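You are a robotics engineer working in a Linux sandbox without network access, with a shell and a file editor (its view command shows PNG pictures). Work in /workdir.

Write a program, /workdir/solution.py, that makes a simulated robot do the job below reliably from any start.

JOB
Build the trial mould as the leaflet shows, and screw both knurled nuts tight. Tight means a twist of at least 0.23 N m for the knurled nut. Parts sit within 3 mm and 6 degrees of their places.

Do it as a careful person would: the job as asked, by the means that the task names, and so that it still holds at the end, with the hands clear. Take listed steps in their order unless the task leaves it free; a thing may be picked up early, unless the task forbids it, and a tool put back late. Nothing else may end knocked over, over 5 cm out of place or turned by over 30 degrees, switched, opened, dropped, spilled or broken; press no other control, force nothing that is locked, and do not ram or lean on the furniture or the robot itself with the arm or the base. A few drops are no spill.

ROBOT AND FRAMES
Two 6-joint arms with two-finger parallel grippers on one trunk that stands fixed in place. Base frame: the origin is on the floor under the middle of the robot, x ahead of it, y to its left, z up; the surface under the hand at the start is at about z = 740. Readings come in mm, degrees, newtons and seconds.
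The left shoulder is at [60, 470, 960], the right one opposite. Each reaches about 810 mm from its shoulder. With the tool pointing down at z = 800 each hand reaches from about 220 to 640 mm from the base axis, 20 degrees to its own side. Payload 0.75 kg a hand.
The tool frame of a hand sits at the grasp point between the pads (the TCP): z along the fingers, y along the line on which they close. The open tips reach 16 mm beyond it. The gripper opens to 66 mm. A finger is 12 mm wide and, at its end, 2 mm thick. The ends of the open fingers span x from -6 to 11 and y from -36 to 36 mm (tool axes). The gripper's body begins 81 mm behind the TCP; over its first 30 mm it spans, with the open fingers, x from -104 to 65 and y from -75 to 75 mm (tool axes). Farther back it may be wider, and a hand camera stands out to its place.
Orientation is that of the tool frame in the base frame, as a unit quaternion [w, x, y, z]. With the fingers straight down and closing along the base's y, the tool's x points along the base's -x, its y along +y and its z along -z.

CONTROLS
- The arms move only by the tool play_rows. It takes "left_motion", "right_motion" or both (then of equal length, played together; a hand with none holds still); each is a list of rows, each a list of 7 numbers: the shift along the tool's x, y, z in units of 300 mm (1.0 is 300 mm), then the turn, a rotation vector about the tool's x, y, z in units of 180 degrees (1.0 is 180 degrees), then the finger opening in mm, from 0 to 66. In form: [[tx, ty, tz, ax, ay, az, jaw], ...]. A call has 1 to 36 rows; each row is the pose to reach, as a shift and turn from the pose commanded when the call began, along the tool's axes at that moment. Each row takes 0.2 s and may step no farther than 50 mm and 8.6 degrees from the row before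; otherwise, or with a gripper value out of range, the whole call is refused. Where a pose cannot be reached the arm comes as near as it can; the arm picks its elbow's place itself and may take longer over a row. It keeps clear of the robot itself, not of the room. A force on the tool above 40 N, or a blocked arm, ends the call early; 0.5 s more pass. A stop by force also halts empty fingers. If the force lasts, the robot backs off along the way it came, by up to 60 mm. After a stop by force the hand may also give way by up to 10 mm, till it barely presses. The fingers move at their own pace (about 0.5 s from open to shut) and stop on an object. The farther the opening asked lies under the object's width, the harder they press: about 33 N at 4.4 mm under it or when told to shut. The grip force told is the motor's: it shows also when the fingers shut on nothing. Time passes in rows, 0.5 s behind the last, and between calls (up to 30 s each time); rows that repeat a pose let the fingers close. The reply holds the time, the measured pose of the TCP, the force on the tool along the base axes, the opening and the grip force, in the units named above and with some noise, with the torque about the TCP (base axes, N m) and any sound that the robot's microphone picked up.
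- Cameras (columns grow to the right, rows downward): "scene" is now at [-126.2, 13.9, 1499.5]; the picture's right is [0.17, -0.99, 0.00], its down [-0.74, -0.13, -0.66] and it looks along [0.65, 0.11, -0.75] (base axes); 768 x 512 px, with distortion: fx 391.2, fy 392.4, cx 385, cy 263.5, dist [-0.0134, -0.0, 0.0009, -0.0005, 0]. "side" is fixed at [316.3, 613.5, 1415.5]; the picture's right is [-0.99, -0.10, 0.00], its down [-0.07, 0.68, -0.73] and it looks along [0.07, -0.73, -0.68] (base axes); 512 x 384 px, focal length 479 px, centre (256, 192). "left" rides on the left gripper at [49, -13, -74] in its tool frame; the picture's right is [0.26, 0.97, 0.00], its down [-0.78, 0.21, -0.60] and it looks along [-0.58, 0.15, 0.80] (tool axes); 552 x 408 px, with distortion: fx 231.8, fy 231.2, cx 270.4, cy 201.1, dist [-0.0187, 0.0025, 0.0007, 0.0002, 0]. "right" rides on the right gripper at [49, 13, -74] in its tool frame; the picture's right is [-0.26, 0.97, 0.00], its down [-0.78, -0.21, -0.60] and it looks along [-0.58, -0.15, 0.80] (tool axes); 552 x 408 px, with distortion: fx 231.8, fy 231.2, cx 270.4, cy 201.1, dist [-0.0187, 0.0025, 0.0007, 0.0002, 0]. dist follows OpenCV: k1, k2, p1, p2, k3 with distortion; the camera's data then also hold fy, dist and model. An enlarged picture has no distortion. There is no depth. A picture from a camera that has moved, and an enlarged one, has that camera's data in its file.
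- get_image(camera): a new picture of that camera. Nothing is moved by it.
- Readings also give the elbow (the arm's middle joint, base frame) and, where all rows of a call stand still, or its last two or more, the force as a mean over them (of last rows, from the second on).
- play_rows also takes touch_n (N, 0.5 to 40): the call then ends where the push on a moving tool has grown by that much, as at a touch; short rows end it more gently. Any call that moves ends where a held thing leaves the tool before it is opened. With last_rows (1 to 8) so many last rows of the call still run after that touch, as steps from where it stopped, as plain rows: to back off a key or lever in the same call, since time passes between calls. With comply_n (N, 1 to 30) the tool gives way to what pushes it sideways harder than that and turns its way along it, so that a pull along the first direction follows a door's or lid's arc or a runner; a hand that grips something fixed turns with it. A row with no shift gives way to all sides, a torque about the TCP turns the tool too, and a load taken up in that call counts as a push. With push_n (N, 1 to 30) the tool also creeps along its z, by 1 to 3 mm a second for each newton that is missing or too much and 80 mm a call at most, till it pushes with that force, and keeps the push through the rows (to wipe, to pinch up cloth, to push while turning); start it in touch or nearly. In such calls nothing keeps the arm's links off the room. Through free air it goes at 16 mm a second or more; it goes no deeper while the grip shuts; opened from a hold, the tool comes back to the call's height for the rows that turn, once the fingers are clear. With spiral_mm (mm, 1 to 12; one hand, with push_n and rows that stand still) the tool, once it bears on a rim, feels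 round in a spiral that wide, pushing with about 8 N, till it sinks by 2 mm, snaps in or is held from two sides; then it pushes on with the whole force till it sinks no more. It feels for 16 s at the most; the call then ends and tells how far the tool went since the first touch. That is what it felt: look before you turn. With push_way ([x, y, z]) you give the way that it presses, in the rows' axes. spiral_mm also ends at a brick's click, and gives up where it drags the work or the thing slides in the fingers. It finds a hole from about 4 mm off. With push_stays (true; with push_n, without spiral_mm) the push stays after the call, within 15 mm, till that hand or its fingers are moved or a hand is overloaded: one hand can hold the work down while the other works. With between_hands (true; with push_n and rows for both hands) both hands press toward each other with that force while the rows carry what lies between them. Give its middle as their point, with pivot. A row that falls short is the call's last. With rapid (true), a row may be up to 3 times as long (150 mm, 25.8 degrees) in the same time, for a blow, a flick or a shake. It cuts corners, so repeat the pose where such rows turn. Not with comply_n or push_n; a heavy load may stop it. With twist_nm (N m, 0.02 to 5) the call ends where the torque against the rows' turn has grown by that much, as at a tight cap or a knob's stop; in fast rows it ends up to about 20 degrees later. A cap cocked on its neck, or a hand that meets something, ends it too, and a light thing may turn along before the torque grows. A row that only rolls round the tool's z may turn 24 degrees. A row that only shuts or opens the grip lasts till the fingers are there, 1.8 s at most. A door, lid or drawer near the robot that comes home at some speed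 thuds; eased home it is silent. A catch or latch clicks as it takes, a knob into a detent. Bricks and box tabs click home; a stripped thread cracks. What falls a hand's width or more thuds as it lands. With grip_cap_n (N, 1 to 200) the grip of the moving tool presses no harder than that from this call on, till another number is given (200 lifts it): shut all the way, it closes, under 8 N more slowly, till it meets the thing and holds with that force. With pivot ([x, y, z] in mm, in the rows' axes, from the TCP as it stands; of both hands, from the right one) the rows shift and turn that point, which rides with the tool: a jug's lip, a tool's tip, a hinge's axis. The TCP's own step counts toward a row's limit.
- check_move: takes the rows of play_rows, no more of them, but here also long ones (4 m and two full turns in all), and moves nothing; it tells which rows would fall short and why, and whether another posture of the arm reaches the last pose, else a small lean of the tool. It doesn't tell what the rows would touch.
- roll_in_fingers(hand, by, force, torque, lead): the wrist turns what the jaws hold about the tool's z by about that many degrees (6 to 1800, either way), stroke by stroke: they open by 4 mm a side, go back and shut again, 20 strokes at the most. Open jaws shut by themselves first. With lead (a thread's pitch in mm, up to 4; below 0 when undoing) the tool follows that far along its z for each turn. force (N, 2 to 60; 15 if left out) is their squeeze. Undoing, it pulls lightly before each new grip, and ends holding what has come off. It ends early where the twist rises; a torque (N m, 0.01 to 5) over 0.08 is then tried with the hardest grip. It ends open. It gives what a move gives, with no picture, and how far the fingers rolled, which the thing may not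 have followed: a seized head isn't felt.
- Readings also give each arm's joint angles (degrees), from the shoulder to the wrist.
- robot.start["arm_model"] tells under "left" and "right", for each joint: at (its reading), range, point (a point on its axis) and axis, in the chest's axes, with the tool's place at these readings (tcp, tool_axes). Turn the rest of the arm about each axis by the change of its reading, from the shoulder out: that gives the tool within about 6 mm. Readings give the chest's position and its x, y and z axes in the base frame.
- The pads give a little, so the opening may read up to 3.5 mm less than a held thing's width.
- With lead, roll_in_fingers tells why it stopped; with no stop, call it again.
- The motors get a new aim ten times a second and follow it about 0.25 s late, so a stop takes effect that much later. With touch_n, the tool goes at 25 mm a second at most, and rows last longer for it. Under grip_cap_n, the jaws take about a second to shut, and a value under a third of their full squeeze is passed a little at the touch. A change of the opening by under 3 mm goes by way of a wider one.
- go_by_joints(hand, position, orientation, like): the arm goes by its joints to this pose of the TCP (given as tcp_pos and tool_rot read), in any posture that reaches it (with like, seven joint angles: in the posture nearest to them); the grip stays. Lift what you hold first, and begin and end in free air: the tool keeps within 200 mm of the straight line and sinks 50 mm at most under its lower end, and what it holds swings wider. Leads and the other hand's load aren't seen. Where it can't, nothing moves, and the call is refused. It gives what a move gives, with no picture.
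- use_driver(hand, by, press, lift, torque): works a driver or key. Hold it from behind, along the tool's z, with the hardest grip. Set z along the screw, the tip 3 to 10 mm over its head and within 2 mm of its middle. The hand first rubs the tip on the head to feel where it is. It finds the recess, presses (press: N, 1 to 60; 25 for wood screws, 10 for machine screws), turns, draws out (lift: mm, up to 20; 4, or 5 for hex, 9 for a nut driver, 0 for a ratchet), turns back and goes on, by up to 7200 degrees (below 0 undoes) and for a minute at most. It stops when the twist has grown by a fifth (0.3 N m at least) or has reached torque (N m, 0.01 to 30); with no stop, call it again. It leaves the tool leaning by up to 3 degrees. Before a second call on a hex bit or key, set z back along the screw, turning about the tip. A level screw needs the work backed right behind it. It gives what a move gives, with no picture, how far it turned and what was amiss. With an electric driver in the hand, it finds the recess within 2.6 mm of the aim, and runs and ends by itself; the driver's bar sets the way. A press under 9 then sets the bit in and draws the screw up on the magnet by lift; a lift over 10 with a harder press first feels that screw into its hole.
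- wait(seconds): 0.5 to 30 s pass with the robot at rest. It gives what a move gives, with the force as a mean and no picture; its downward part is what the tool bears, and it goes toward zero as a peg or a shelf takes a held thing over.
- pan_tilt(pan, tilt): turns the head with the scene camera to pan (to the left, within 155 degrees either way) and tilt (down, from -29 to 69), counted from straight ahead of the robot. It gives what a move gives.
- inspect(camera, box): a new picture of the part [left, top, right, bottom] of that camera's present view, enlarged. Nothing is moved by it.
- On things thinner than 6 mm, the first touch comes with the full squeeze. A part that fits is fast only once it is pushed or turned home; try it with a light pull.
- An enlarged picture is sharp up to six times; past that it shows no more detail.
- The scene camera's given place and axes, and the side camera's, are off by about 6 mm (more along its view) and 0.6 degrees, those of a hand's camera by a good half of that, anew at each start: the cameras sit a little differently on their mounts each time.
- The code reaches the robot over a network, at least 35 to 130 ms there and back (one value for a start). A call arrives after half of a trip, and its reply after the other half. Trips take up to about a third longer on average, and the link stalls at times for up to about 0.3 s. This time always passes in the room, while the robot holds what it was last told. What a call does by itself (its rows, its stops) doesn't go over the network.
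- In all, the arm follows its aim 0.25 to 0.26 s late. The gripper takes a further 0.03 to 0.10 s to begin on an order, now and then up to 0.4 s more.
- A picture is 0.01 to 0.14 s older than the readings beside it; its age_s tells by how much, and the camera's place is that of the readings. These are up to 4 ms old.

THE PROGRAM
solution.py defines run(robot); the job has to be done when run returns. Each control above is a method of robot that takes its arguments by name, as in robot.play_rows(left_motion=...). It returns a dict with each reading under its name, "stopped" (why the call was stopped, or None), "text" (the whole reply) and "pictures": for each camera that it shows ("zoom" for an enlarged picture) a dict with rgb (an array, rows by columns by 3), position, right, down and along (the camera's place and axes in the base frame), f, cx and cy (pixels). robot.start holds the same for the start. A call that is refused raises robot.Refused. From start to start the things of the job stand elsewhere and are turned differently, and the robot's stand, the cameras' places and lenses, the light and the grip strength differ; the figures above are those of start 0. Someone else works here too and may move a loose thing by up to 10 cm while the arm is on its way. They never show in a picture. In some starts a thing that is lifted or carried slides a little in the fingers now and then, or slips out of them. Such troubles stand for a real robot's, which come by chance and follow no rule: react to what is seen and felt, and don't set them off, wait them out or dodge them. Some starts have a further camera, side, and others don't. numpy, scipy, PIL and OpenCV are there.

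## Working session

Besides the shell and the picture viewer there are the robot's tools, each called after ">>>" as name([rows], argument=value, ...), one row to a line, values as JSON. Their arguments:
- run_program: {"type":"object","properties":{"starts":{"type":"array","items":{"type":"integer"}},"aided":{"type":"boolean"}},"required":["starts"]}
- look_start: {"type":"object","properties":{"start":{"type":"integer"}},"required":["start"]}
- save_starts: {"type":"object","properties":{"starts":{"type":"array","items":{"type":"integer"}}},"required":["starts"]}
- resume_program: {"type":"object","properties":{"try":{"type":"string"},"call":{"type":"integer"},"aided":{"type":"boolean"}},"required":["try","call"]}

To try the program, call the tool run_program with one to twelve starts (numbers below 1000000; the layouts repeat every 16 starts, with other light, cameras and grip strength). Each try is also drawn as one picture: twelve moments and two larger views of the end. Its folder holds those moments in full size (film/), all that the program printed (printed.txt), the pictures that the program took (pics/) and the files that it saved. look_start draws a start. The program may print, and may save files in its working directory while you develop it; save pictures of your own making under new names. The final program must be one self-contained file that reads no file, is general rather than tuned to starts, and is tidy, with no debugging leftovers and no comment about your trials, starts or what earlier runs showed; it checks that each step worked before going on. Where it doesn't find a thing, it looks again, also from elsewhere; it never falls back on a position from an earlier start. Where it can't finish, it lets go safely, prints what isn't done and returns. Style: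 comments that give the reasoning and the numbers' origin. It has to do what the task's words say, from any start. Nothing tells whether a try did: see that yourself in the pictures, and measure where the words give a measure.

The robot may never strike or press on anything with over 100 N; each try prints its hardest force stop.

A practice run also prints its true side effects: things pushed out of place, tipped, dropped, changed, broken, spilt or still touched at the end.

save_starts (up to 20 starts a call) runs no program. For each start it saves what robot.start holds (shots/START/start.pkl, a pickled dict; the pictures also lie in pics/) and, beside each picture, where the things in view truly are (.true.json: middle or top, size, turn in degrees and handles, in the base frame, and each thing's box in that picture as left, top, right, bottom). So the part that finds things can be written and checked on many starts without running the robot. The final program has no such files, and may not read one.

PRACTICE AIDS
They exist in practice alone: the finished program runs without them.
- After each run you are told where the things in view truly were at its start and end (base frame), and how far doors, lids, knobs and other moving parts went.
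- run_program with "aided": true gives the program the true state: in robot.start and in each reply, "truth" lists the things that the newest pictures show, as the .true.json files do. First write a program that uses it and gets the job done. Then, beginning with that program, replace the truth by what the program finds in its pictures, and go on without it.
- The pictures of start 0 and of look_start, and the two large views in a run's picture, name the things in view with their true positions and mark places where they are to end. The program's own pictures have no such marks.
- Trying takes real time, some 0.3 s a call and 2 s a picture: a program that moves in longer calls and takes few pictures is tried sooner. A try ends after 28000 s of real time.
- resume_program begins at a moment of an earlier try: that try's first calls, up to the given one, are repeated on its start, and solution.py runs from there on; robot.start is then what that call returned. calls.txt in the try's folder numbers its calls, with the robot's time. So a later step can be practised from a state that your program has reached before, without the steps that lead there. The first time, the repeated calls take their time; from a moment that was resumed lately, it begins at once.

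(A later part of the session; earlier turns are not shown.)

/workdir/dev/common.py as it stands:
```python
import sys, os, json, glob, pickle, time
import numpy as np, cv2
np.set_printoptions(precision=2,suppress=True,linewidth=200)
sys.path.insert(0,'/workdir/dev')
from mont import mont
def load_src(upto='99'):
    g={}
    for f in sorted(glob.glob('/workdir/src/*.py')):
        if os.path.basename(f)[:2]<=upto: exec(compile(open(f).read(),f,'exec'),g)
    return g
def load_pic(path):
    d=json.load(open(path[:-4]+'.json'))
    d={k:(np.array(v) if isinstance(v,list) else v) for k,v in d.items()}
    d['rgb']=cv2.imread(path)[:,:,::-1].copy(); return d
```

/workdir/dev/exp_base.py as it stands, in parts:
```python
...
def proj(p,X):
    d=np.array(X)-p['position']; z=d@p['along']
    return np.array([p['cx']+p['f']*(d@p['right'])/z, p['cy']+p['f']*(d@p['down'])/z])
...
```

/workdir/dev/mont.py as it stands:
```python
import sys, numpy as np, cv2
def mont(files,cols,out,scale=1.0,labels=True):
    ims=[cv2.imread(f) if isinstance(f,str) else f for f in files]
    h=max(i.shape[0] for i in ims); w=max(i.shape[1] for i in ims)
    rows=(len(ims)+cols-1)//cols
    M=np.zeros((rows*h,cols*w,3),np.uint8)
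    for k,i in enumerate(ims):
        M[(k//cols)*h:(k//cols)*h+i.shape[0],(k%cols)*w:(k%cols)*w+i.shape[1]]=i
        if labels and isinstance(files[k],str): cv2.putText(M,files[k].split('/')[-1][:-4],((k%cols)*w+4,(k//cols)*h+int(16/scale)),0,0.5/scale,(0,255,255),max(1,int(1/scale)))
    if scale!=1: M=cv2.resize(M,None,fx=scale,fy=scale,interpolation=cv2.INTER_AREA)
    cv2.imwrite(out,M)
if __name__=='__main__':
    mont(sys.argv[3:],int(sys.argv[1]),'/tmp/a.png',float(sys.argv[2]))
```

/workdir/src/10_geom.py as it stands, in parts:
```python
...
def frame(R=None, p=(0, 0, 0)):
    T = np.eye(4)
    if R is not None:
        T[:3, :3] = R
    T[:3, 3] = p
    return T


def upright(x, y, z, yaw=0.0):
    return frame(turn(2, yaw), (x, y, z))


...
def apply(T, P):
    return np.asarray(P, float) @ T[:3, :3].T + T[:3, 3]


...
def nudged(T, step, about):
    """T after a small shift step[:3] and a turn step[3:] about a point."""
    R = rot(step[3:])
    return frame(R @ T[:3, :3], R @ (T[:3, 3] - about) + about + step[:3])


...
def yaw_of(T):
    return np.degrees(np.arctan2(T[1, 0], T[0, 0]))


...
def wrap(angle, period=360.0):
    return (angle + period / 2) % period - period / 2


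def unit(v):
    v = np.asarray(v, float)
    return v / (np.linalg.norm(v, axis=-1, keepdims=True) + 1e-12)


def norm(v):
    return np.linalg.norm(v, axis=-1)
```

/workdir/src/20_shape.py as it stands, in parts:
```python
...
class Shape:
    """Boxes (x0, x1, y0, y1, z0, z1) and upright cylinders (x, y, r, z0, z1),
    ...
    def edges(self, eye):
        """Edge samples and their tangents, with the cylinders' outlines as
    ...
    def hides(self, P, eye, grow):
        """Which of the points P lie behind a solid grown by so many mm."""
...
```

>>> run_program(starts=[0], aided=true)

```text
start 0: the program ran to its end; ended at 56 s after 74 calls; force stops 0; side effects: none; picture: runs/006_start0/film.png
truly, at the start (base frame, mm): mould base plate middle [492.0, -22.0, 796.0], turned -83.0 degrees; ejector plate middle [336.0, -62.0, 770.0], turned -94.0 degrees; core plate middle [432.0, 164.0, 749.0], turned -100.0 degrees; cavity plate middle [526.0, 196.0, 750.0], turned 91.0 degrees; riser block middle [296.0, 122.0, 756.0], turned -120.0 degrees; return spring middle [455.0, -141.0, 750.0], turned -136.0 degrees; copper insert middle [291.0, -178.0, 750.0], turned -56.0 degrees; guide bush middle [511.0, -315.0, 753.0], turned -64.0 degrees; riser block middle [285.0, 49.0, 756.0], turned 113.0 degrees; return spring middle [388.0, 7.0, 750.0], turned -142.0 degrees; copper insert middle [368.0, -142.0, 750.0], turned -51.0 degrees; guide bush middle [445.0, -219.0, 753.0], turned 61.0 degrees; sprue bush middle [513.0, -168.0, 755.0], turned -57.0 degrees; locating ring middle [348.0, -275.0, 745.0], turned -61.0 degrees; knurled nut middle [269.0, -41.0, 748.0], turned 1.0 degrees; knurled nut middle [498.0, -255.0, 748.0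], turned 140.0 degrees
truly, at the end (base frame, mm): mould base plate middle [492.0, -22.0, 796.0], turned -83.0 degrees; ejector plate middle [336.0, -62.0, 770.0], turned -94.0 degrees; core plate middle [432.0, 164.0, 749.0], turned -100.0 degrees; cavity plate middle [526.0, 196.0, 750.0], turned 91.0 degrees; riser block middle [296.0, 122.0, 756.0], turned -120.0 degrees; return spring middle [455.0, -141.0, 750.0], turned -136.0 degrees; copper insert middle [291.0, -178.0, 750.0], turned -56.0 degrees; guide bush middle [511.0, -315.0, 753.0], turned -64.0 degrees; riser block middle [285.0, 49.0, 756.0], turned 113.0 degrees; return spring middle [388.0, 7.0, 750.0], turned -142.0 degrees; copper insert middle [368.0, -142.0, 750.0], turned -51.0 degrees; guide bush middle [445.0, -219.0, 753.0], turned 61.0 degrees; sprue bush middle [513.0, -168.0, 755.0], turned -57.0 degrees; locating ring middle [348.0, -275.0, 745.0], turned -61.0 degrees; knurled nut middle [269.0, -41.0, 748.0], turned 1.0 degrees; knurled nut middle [498.0, -255.0, 748.0], turned 140.0 degrees
```

```bash
cd /workdir; python3 - <<'E'
import sys; sys.path.insert(0,'dev')
from common import *
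o=pickle.load(open('runs/006_start0/out.pkl','rb'))
z=[x[2]['rgb'][:,:,::-1].copy() for x in o if not x[1].endswith('full')]
mont(z[:12],4,'/tmp/a.png',0.72); mont(z[12:],4,'/tmp/b.png',0.72)
E
```

```text
(no output)
```

View /tmp/a.png

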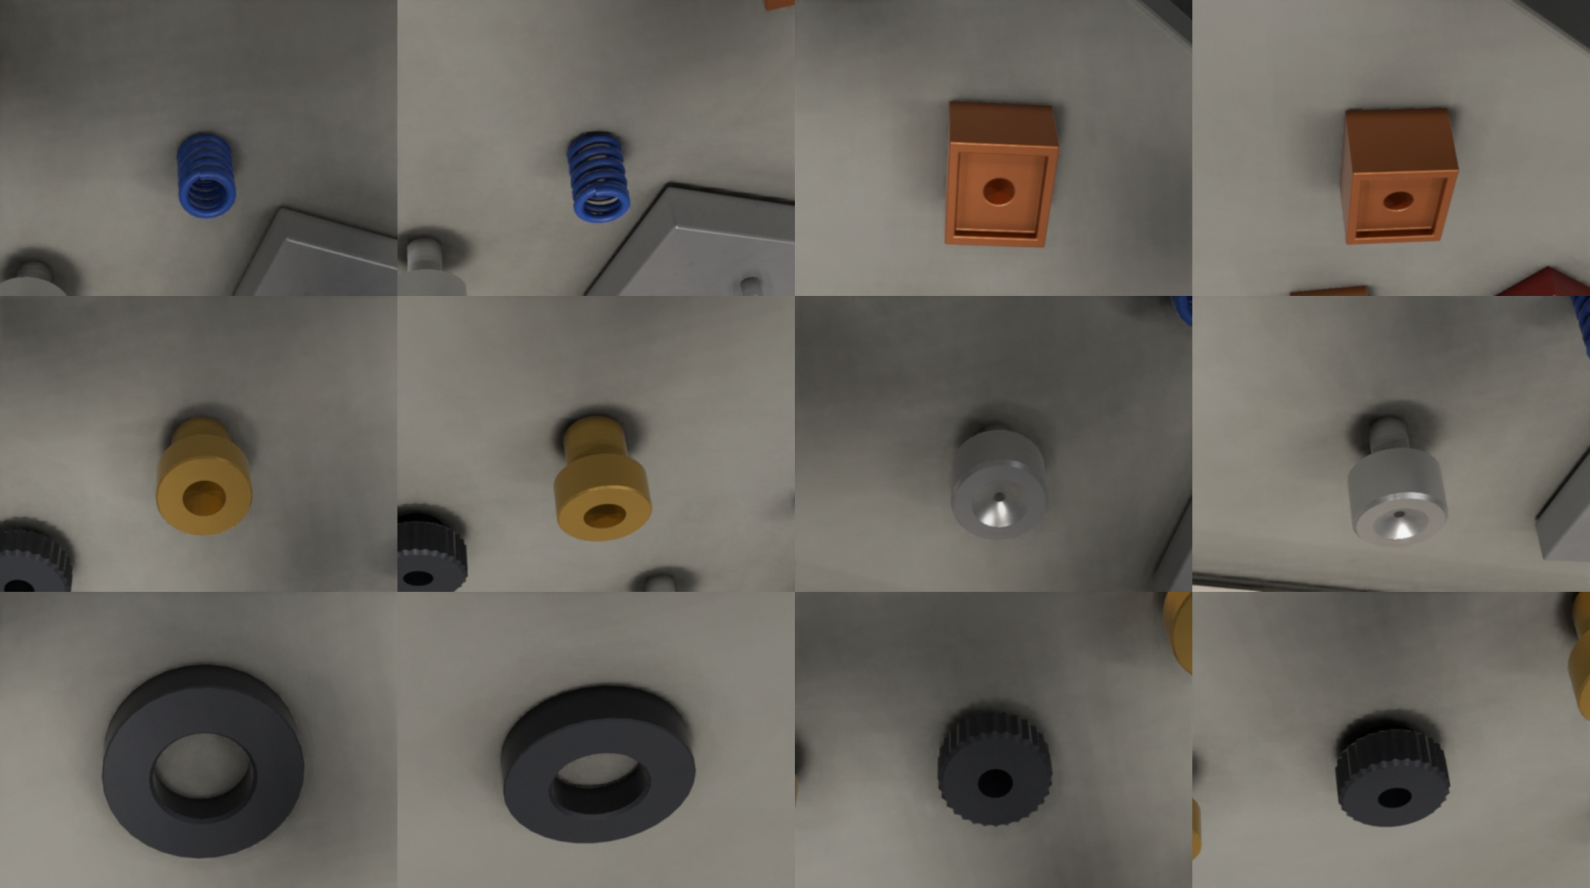

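View /tmp/b.png

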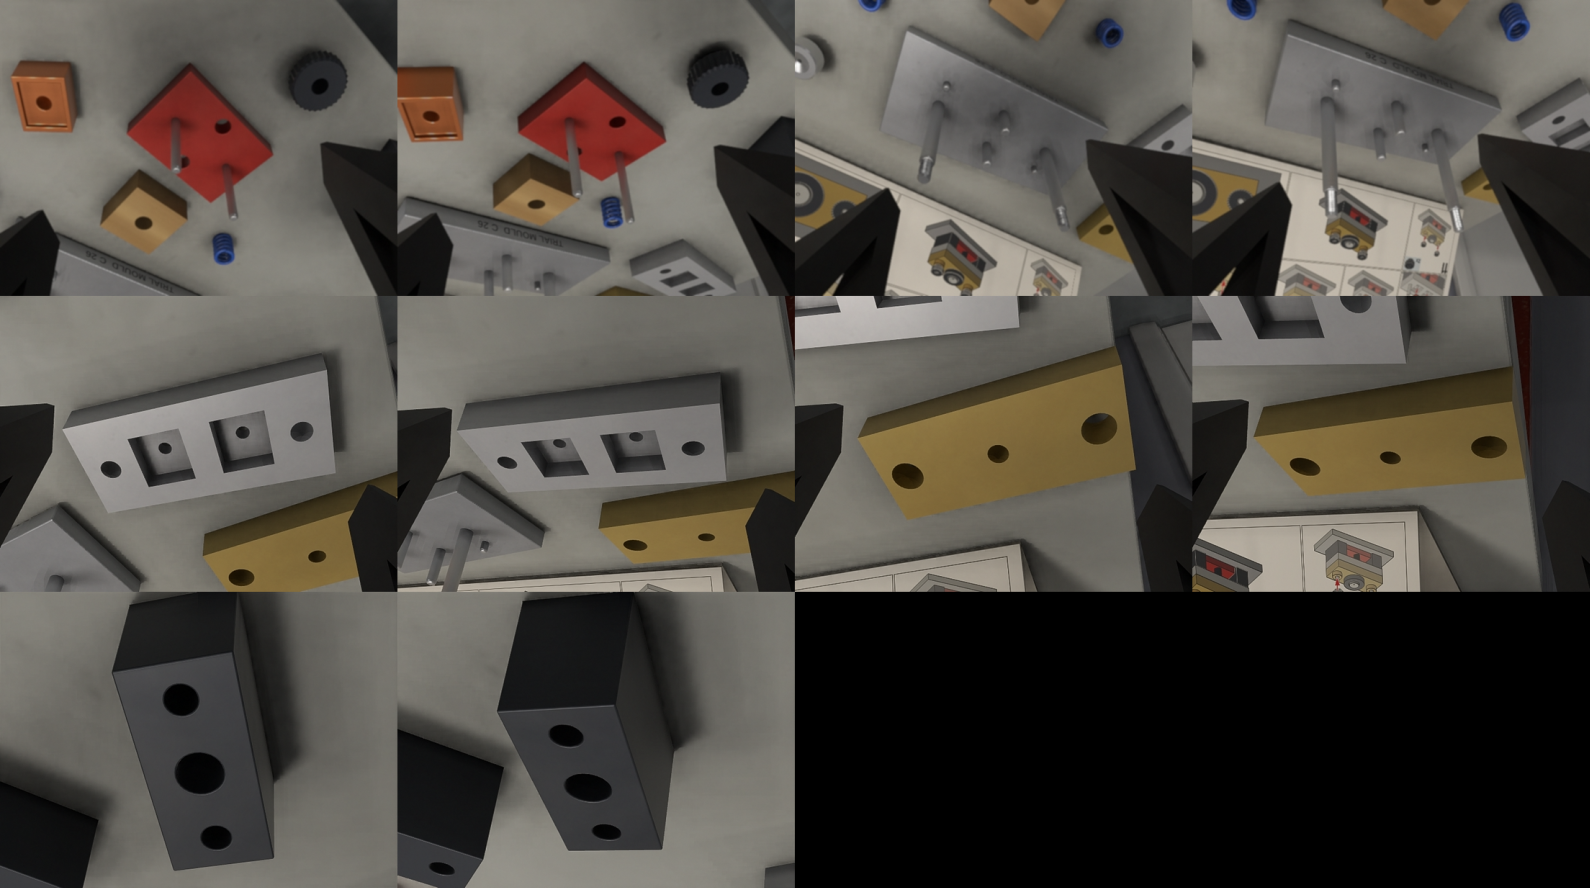

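```bash
cd /workdir; cat > src/30_view.py <<'E'


# --------------------------------------------------------------------------
# Pictures, and fitting shapes to their edges
# --------------------------------------------------------------------------

class Body:
    """A shape at a pose. It hides what lies within margin mm behind it; just
    under zero lets a solid's own front edges, and those it touches, show."""

    def __init__(self, shape, pose, margin=-0.25):
        self.shape, self.pose, self.margin = shape, pose, margin

    @property
    def place(self):
        return self.pose[:3, 3]

    @property
    def middle(self):
        return apply(self.pose, self.shape.middle)


def told_pose(picture):
    """The camera's pose as the robot reports it (rounded, so made square)."""
    u, _, vt = np.linalg.svd(np.c_[picture["right"], picture["down"], picture["along"]])
    return frame(u @ vt, picture["position"])


class Lens:
    """A camera's pose and its mapping of points to pixels."""

    def __init__(self, picture, pose):
        self.pose = pose
        self.f = np.array([picture["f"], picture.get("fy", picture["f"])], float)
        self.centre = np.array([picture["cx"], picture["cy"]], float) - PIXEL_MIDDLE
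        self.dist = np.array(picture.get("dist", np.zeros(5)), float)
        self.size = np.array(picture["rgb"].shape[1::-1])

    @property
    def eye(self):
        return self.pose[:3, 3]

    def project(self, X):
        C = (np.asarray(X, float) - self.eye) @ self.pose[:3, :3]
        z = np.maximum(C[..., 2], 1e-3)
        # Far outside the picture the lens polynomial would fold back into it.
        x, y = np.clip(C[..., 0] / z, -2.5, 2.5), np.clip(C[..., 1] / z, -2.5, 2.5)
        k1, k2, p1, p2, k3 = self.dist
        r2 = x * x + y * y
        k = 1 + r2 * (k1 + r2 * (k2 + r2 * k3))
        xy = np.stack([x * k + 2 * p1 * x * y + p2 * (r2 + 2 * x * x),
                       y * k + p1 * (r2 + 2 * y * y) + 2 * p2 * x * y], -1)
        return xy * self.f + self.centre

    def inside(self, uv, border=2):
        return ((uv >= border) & (uv <= self.size - 1 - border)).all(-1)

    def scale(self, X):
        """Pixels per mm at the points X."""
        return self.f[0] / np.maximum((X - self.eye) @ self.pose[:3, 2], 1.0)


PIXEL_MIDDLE = 0.5


class View(Lens):
    """A picture with its camera."""

    WAYS = 8                # directions of edges that are told apart
    FAINT = 2.0             # grey levels per pixel that count as half an edge

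    def __init__(self, picture, pose):
        super().__init__(picture, pose)
        self.rgb = picture["rgb"]
        self.smooth = cv2.GaussianBlur(self.rgb.astype(np.float32), (0, 0), 0.8)
        self._maps = {}

    def colours(self, uv):
        uv = np.asarray(uv, np.float32)
        flat = uv.reshape(-1, 2)
        # remap takes no more than 32767 rows or columns.
        rows = np.resize(flat, (len(flat) // 1000 + 1, 1000, 2))
        got = cv2.remap(self.smooth, rows, None, cv2.INTER_LINEAR,
                        borderMode=cv2.BORDER_REPLICATE)
        return got.reshape(-1, 3)[:len(flat)].reshape(uv.shape[:-1] + (3,))

    def edge_maps(self, slack):
        """For each direction, how surely an edge runs within slack pixels."""
        if slack not in self._maps:
            if slack == 0:
                gx = cv2.Sobel(self.smooth, cv2.CV_32F, 1, 0) / 8
                gy = cv2.Sobel(self.smooth, cv2.CV_32F, 0, 1) / 8
                xx, xy, yy = (gx * gx).mean(2), (gx * gy).mean(2), (gy * gy).mean(2)
                across = [np.sqrt(np.maximum(
                    xx * np.cos(a) ** 2 + xy * np.sin(2 * a) + yy * np.sin(a) ** 2, 0))
                    for a in np.arange(self.WAYS, dtype=np.float32) * np.pi / self.WAYS]
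                maps = [np.maximum(across[i] - 1.5 * across[i - self.WAYS // 2], 0) ** 2
                        for i in range(self.WAYS)]
                maps = [m / (m + self.FAINT ** 2) for m in maps]
            else:
                disc = cv2.getStructuringElement(cv2.MORPH_ELLIPSE, (2 * slack + 1,) * 2)
                maps = [cv2.GaussianBlur(cv2.dilate(m, disc), (0, 0), 0.6 * slack)
                        for m in self.edge_maps(0)]
            self._maps[slack] = np.array(maps)
        return self._maps[slack]

    def edge_score(self, uv, normals, slack):
        """How surely there are edges at uv that run across these normals."""
        way = np.rint(np.arctan2(normals[..., 1], normals[..., 0])
                      * self.WAYS / np.pi).astype(int) % self.WAYS
        at = np.clip(np.rint(uv).astype(int), 0, self.size - 1)
        return self.edge_maps(slack)[way, at[..., 1], at[..., 0]]

    def edges_near(self, uv, normals, reach):
        """Offsets along the normals, and strengths from 0 to 1, of the four
        clearest edges within reach pixels of each point."""
        steps = np.arange(-reach - 2, reach + 2.5, 1.0)
        along = np.c_[-normals[:, 1], normals[:, 0]]
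        line = uv[:, None] + steps[:, None] * normals[:, None]
        profile = sum(self.colours(line + s * along[:, None]) for s in (-1.2, 0, 1.2)) / 3
        slope = np.sqrt(((profile[:, 2:] - profile[:, :-2]) ** 2).mean(2)) / 2
        a, b, c = slope[:, :-2], slope[:, 1:-1], slope[:, 2:]
        peak = np.where((b >= a) & (b > c), b, 0)
        where = steps[2:-2] + np.clip((c - a) / (2 * (2 * b - a - c) + 1e-6), -0.5, 0.5)
        best = np.argsort(-peak, 1)[:, :4]
        peak = np.take_along_axis(peak, best, 1)
        # Sharpening leaves faint echoes beside a strong edge.
        sure = peak ** 2 / (peak ** 2 + self.FAINT ** 2 + (0.25 * peak[:, :1]) ** 2)
        return np.take_along_axis(where, best, 1), sure


def hidden_by(bodies, X, eye):
    """Which of the points X are hidden from eye by any of the bodies."""
    hidden = np.zeros(len(X), bool)
    if len(X):
        rays, lengths = unit(X - eye), norm(X - eye)
        for body in bodies:
            to = body.middle - eye
            ahead = np.clip(rays @ to, 0, lengths)
            near = norm(to - ahead[:, None] * rays) < body.shape.radius + body.margin + 1
            near &= ~hidden
            if near.any():
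                back = inv(body.pose)
                hidden[near] = body.shape.hides(apply(back, X[near]), apply(back, eye),
                                                body.margin)
    return hidden


class Trace:
    """The edges of a body that a view should show, about 3 pixels apart."""

    def __init__(self, view, body, others):
        self.view, self.body = view, body
        P, T = body.shape.edges(apply(inv(body.pose), view.eye))
        X = apply(body.pose, P)
        uv = view.project(X)
        length = norm(view.project(apply(body.pose, P + Shape.SPACING * T)) - uv)
        length = np.minimum(length, 3.0) * view.inside(uv, 4)
        keep = np.diff(np.floor(np.cumsum(length) / 3.0), prepend=0) > 0
        solid = Body(body.shape, body.pose)
        keep[keep] = ~hidden_by([solid] + [b for b in others if b is not body],
                                X[keep], view.eye)
        self.P, self.T = P[keep], T[keep]

    def __len__(self):
        return len(self.P)

    def pixels(self):
        """The samples' places in space and in the picture, and their normals."""
        X = apply(self.body.pose, self.P)
        uv = self.view.project(X)
        t = unit(self.view.project(apply(self.body.pose, self.P + 0.1 * self.T)) - uv)
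        return X, uv, np.c_[t[:, 1], -t[:, 0]]

    def motion(self, about):
        """Pixels moved per mm and per radian of the body's motion: N x 2 x 6."""
        X, uv, _ = self.pixels()
        J = np.stack([(self.view.project(X + 0.05 * e) - uv) / 0.05 for e in np.eye(3)], -1)
        return np.concatenate([J, np.cross((X - about)[:, None], J)], -1)

    def agreement(self):
        """For each sample, how surely the picture has an edge there."""
        if not len(self):
            return np.zeros(0)
        X, uv, normals = self.pixels()
        # A pixel's blur, and 0.3 mm for the chamfers that the shapes leave out.
        slack = np.hypot(0.9, 0.3 * self.view.scale(X))[:, None]
        where, sure = self.view.edges_near(uv, normals, int(2 * slack.max()) + 1)
        return (sure * np.exp(-0.5 * (where / slack) ** 4)).max(1)


def agreement(views, bodies, others):
    """The share of the bodies' edges that the views show, and their number."""
    found = np.concatenate([Trace(v, b, others).agreement() for v in views for b in bodies])
    return (found.mean() if len(found) else 0.0), len(found)


class Free:
    """Bodies and views that a fit may move as one. spread is how far off they
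    may be: three shifts (mm) and three turns (degrees) about a point, along
    the given axes."""

    def __init__(self, members, about, spread, axes=None):
        self.members, self.about = members, np.array(about, float)
        axes = np.eye(3) if axes is None else axes
        self.basis = np.kron(np.eye(2), axes) * np.r_[spread[:3], np.radians(spread[3:])]
        self.moved = np.zeros(6)        # in units of the spread

    def sign(self, trace):
        return (any(m is trace.body for m in self.members)
                - any(m is trace.view for m in self.members))

    def move(self, by):
        self.moved += by
        step = self.basis @ by
        for member in self.members:
            member.pose = nudged(member.pose, step, self.about)
        self.about = self.about + step[:3]


def coarse_fit(traces, free, slack, tries=3000):
    """Moves free to where most edges agree, out of many poses drawn from
    within twice its spread; slack is the finest step, in pixels."""
    traces = [t for t in traces if len(t)]
    stride = max(1, sum(map(len, traces)) // 400)
    parts = []
    for t in traces:
        _, uv, normals = t.pixels()
        J = free.sign(t) * t.motion(free.about) @ free.basis
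        parts.append((t.view, uv[::stride], normals[::stride], J[::stride]))
    if not parts:
        return
    travel = np.sqrt(np.mean(np.concatenate([J for *_, J in parts]) ** 2, (0, 1)) * 2).max()
    random = np.random.default_rng(0)
    best, width = np.zeros((1, 6)), 2.0
    # Each round keeps the best few, and looks closer around them.
    while True:
        loose = max(slack, min(int(width * travel / 8), 8))
        poses = best[np.arange(tries) % len(best)] + random.uniform(-width, width, (tries, 6))
        poses[:len(best)] = best
        score = sum(view.edge_score(uv + np.einsum("nik,tk->tni", J, poses), normals,
                                    loose).sum(1) for view, uv, normals, J in parts)
        score = score / sum(len(uv) for _, uv, *_ in parts) - 0.002 * (poses ** 2).sum(1)
        best = poses[np.argsort(-score)[:12]]
        if width * travel < 3 * slack:
            break
        width /= 2.5
    free.move(best[0])


def fine_fit(pairs, frees, others, slack=1.5):
    """Least squares on the edges of the (view, body) pairs, which lie within
    about slack mm of their places. Returns the spread that is left, as a
    covariance in units of the frees' own."""
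    unknowns = 6 * len(frees)
    weight = np.eye(unknowns)
    for mm in (slack, slack / 2, slack / 4, 0.2):
        traces = [t for t in (Trace(v, b, others) for v, b in pairs) if len(t)]
        if not traces:
            break
        rows, wheres, sures, widths, noises = [], [], [], [], []
        for t in traces:
            X, uv, normals = t.pixels()
            scale = t.view.scale(X)
            width = np.hypot(0.7, mm * scale)
            where, sure = t.view.edges_near(uv, normals, int(2.5 * np.median(width)) + 2)
            J = np.zeros((len(t), unknowns))
            for i, free in enumerate(frees):
                if free.sign(t):
                    J[:, 6 * i:6 * i + 6] = free.sign(t) * np.einsum(
                        "ni,nik->nk", normals, t.motion(free.about)) @ free.basis
            rows.append(J), wheres.append(where), sures.append(sure), widths.append(width)
            # Neighbouring samples err alike, so each counts as a coarse one.
            noises.append(np.hypot(1.0, 0.4 * scale))
        J, where, sure = np.vstack(rows), np.vstack(wheres), np.vstack(sures)
        width, noise = np.concatenate(widths)[:, None], np.concatenate(noises)
        moved = np.concatenate([f.moved for f in frees])
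        step = np.zeros(unknowns)
        for _ in range(8):
            # Each edge found pulls by its chance of being the true one.
            chance = sure * np.exp(-0.5 * ((where - (J @ step)[:, None]) / width) ** 2)
            total = chance.sum(1) + 1e-9
            aim = (chance * where).sum(1) / total
            w = total / (total + 0.3) / noise ** 2
            weight = (J.T * w) @ J + np.eye(unknowns)
            step = np.linalg.solve(weight, (J.T * w) @ aim - moved)
        for i, free in enumerate(frees):
            free.move(step[6 * i:6 * i + 6])
    return np.linalg.inv(weight)
E
cat > dev/draw.py <<'E'
import numpy as np, cv2
def draw(g,view,bodies,others,k=2,crop=None,gamma=0.8):
    im=(255*(view.rgb[:,:,::-1]/255.)**gamma).astype(np.uint8)
    im=cv2.resize(im,None,fx=k,fy=k,interpolation=cv2.INTER_CUBIC)
    allp=[]
    for b in bodies:
        t=g['Trace'](view,b,others)
        if not len(t): continue
        _,uv,_=t.pixels(); a=t.agreement(); allp.append(uv)
        for (u,v),s in zip((uv+0.5)*k-0.5,a):
            cv2.circle(im,(int(round(u)),int(round(v))),1 if k>1 else 0,(0,255,0) if s>0.5 else (255,0,255),-1)
    if crop and allp:
        P=np.vstack(allp)*k; c=(P.min(0)+P.max(0))/2; h=max((P.max(0)-P.min(0)).max()/2+15*k,20)
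        M=np.array([[crop/2/h,0,-(c[0]-h)*crop/2/h],[0,crop/2/h,-(c[1]-h)*crop/2/h]])
        im=cv2.warpAffine(im,M,(crop,crop),flags=cv2.INTER_LINEAR)
    return im
E
cat > dev/dims.py <<'E'
from common import *
from draw import draw
g=load_src('30'); globals().update({k:v for k,v in g.items() if k[0]!='_'})
def bx(l,w,z0,z1): return (-l/2,l/2,-w/2,w/2,z0,z1)
M={
'mould base plate':(dict(h=12,px=50,pr=5,ph=95,tr=4,th=111,gy=16,gr=3.8,gh=42,dx=50,dy=18,dr=3,dh=20),
  lambda h,px,pr,ph,tr,th,gy,gr,gh,dx,dy,dr,dh:Shape([bx(176,84,0,h)],[(s*px,0,pr,h,ph) for s in(1,-1)]+[(s*px,0,tr,ph,th) for s in(1,-1)]+[(0,s*gy,gr,h,gh) for s in(1,-1)]+[(s*dx,-s*dy,dr,h,dh) for s in(1,-1)])),
'ejector plate':(dict(h=10,px=21,pr=2.5,ph=59,gy=16,gr=4.5),lambda h,px,pr,ph,gy,gr:Shape([bx(70,50,0,h)],[(s*px,0,pr,h,ph) for s in(1,-1)],[(0,s*gy,gr,h) for s in(1,-1)])),
'core plate':(dict(h=18,px=50,pr=5.6,ex=21,a=13.5,b=15.5,d=6,er=3.5),lambda h,px,pr,ex,a,b,d,er:Shape([bx(128,56,0,h)],[],[(s*px,0,pr,h) for s in(1,-1)]+[(s*ex,0,er,d) for s in(1,-1)],[(s*ex-a,s*ex+a,-b,b,h) for s in(1,-1)])),
'cavity plate':(dict(h=20,px=50,pr=8.5,sr=5.5),lambda h,px,pr,sr:Shape([bx(128,56,0,h)],[],[(s*px,0,pr,h) for s in(1,-1)]+[(0,0,sr,h)])),
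'riser block':(dict(h=32,pr=5.6,dy=18,dr=3.8),lambda h,pr,dy,dr:Shape([bx(26,56,0,h)],[],[(0,0,pr,h)]+[(0,s*dy,dr,h) for s in(1,-1)])),
'copper insert':(dict(h=20,a=11,b=13,r=3.7,d=17.5),lambda h,a,b,r,d:Shape([bx(26,30,0,h)],[],[(0,0,r,d)],[(-a,a,-b,b,h)])),
'guide bush':(dict(h=26,sr=8,sh=16,r=5.5),lambda h,sr,sh,r:Shape([],[(0,0,sr,0,sh),(0,0,12,sh,h)],[(0,0,r,h)])),
'sprue bush':(dict(h=30,sr=5,sh=14,r=7),lambda h,sr,sh,r:Shape([],[(0,0,sr,0,sh),(0,0,12,sh,h)],[(0,0,r,h)])),
'locating ring':(dict(h=10.5,r=13),lambda h,r:Shape([],[(0,0,25,0,h)],[(0,0,r,h)])),
'knurled nut':(dict(h=17,R=13.6,sh=6,r=4,sr=9),lambda h,R,sh,r,sr:Shape([],[(0,0,sr,0,sh),(0,0,R,sh,h)],[(0,0,r,h)])),
'return spring':(dict(h=18.3,R=7.2,r=4.8,z0=0.5),lambda h,R,r,z0:Shape([],[(0,0,R,z0,h)],[(0,0,r,h)])),
}
if __name__=='__main__':
    truth=json.load(open('/workdir/shots/0/pics/000_scene.true.json'))['things']
    bodies=[]
    for t in truth:
        b=Body(M[t['name']][1](**M[t['name']][0]),upright(*t['centre'][:2],740,t['yaw'])); b.name=t['name']; bodies.append(b)
    pics=[load_pic('/workdir/runs/002_start0/pics/%03d_zoom.png'%i) for i in range(12,20)]
    views=[View(p,told_pose(pics[0])) for p in pics]
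    t0=time.time()
    fr=Free(views,[450,0,750],[8,8,0.1,0.1,0.1,0.3])
    coarse_fit([Trace(v,b,bodies) for v in views for b in bodies],fr,2); print(fr.basis@fr.moved,time.time()-t0)
    frees=[Free(views,[450,0,750],[0.01,0.01,6,.6,.6,0.001])]+[Free([b],b.place,[2,2,0,0,0,2]) for b in bodies]
    pairs=[(v,b) for v in views for b in bodies]
    fine_fit(pairs,frees,bodies,2); print(time.time()-t0)
    for it in range(5):
        for name,(par,fn) in M.items():
            JJ=[];rr=[];ww=[]
            for b in bodies:
                if b.name!=name: continue
                for v in views:
                    eye=apply(inv(b.pose),v.eye); P,T=b.shape.edges(eye); X=apply(b.pose,P); uv=v.project(X)
                    keep=v.inside(uv,6)&~hidden_by(bodies,X,v.eye)
                    if not keep.any(): continue
                    t=unit(v.project(apply(b.pose,P+.1*T))-uv); n=np.c_[t[:,1],-t[:,0]]
                    J=[]
                    for k in par:
                        for e in (1e-4,-1e-4):
                            P2,_=fn(**{**par,k:par[k]+e}).edges(eye)
                            if len(P2)==len(P): J.append(((v.project(apply(b.pose,P2))-uv)*n).sum(1)/e); break
                        else: J.append(np.zeros(len(P)))
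                    wh,su=v.edges_near(uv[keep],n[keep],6); ch=su*np.exp(-.5*(wh/[3,2.5,1.5,1,1][it])**2); tot=ch.sum(1)+1e-9
                    JJ.append(np.array(J).T[keep]); rr.append((ch*wh).sum(1)/tot); ww.append(tot/(tot+.3))
            J=np.vstack(JJ); r=np.concatenate(rr); w=np.concatenate(ww)
            d=np.linalg.solve((J.T*w)@J+np.eye(len(par))*1,(J.T*w)@r)
            for k,x in zip(list(par),d): par[k]+=x+1e-3
            for b in bodies:
                if b.name==name: b.shape=fn(**par)
        fine_fit(pairs,frees,bodies,.6)
    for name,(par,fn) in M.items(): print(name,{k:round(float(v),2) for k,v in par.items()})
    print(gap(told_pose(pics[0]),views[0].pose)*[1,1,1,57.3,57.3,57.3])
    for b,t in zip(bodies,truth): print(b.name,b.place[:2]-t['centre'][:2],round(wrap(yaw_of(b.pose)-t['yaw']),1),np.round(agreement(views,[b],bodies),2))
    ims=[]
    for name in M:
        b=[b for b in bodies if b.name==name][0]; v=max(views,key=lambda v:len(Trace(v,b,bodies)))
        ims.append(draw(g,v,[b],bodies,3,390))
    mont(ims,4,'/tmp/a.png')
    pickle.dump([(b.name,b.pose) for b in bodies],open('/tmp/poses0.pkl','wb'))
E
cd dev; python3 dims.py
```

```text
[-0.22 -2.71  0.1   0.    0.   -0.01] 1.8382153511047363
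2.782717704772949
mould base plate {'h': 13.02, 'px': 50.22, 'pr': 4.83, 'ph': 94.16, 'tr': 3.96, 'th': 108.48, 'gy': 16.08, 'gr': 3.75, 'gh': 43.31, 'dx': 50.03, 'dy': 19.13, 'dr': 2.62, 'dh': 21.2}
ejector plate {'h': 10.1, 'px': 21.12, 'pr': 2.48, 'ph': 57.5, 'gy': 16.04, 'gr': 4.63}
core plate {'h': 18.16, 'px': 50.01, 'pr': 5.4, 'ex': 21.01, 'a': 13.38, 'b': 15.36, 'd': 6.01, 'er': 3.5}
cavity plate {'h': 20.01, 'px': 50.02, 'pr': 8.29, 'sr': 5.29}
riser block {'h': 31.98, 'pr': 5.61, 'dy': 19.0, 'dr': 3.7}
copper insert {'h': 19.5, 'a': 10.75, 'b': 12.25, 'r': 3.7, 'd': 17.51}
guide bush {'h': 25.49, 'sr': 7.75, 'sh': 15.68, 'r': 5.32}
sprue bush {'h': 29.83, 'sr': 4.83, 'sh': 16.29, 'r': 6.95}
locating ring {'h': 10.6, 'r': 13.21}
knurled nut {'h': 16.71, 'R': 14.16, 'sh': 7.58, 'r': 4.27, 'sr': 8.33}
return spring {'h': 18.36, 'R': 7.17, 'r': 5.14, 'z0': -0.14}
[ 2.22  1.43 -1.03 -0.1   0.18 -0.29]
mould base plate [0.17 0.09] -0.3 [   0.79 2392.  ]
ejector plate [-0.89  0.2 ] -0.1 [   0.81 1232.  ]
core plate [-2.49  0.36] -0.2 [   0.91 1470.  ]
cavity plate [-2.6   0.93] 0.3 [   0.91 1037.  ]
riser block [-1.45  0.14] 0.6 [  0.9 412. ]
return spring [-0.73  0.07] 0.0 [  0.91 330.  ]
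copper insert [-0.74 -0.86] 0.3 [  0.86 463.  ]
guide bush [-0.94 -0.46] -0.0 [  0.84 202.  ]
riser block [-2.2   0.38] 0.4 [  0.88 649.  ]
return spring [-1.43  0.33] 0.0 [  0.9 200. ]
copper insert [-0.88 -0.53] 0.1 [  0.87 875.  ]
guide bush [-0.89 -0.45] -0.0 [  0.85 328.  ]
sprue bush [-1.56  0.12] -0.0 [  0.7 411. ]
locating ring [-1.14 -1.22] 0.0 [  0.87 455.  ]
knurled nut [-1.36 -0.02] 0.0 [  0.72 253.  ]
knurled nut [-1.71 -0.52] 0.0 [  0.72 293.  ]
```

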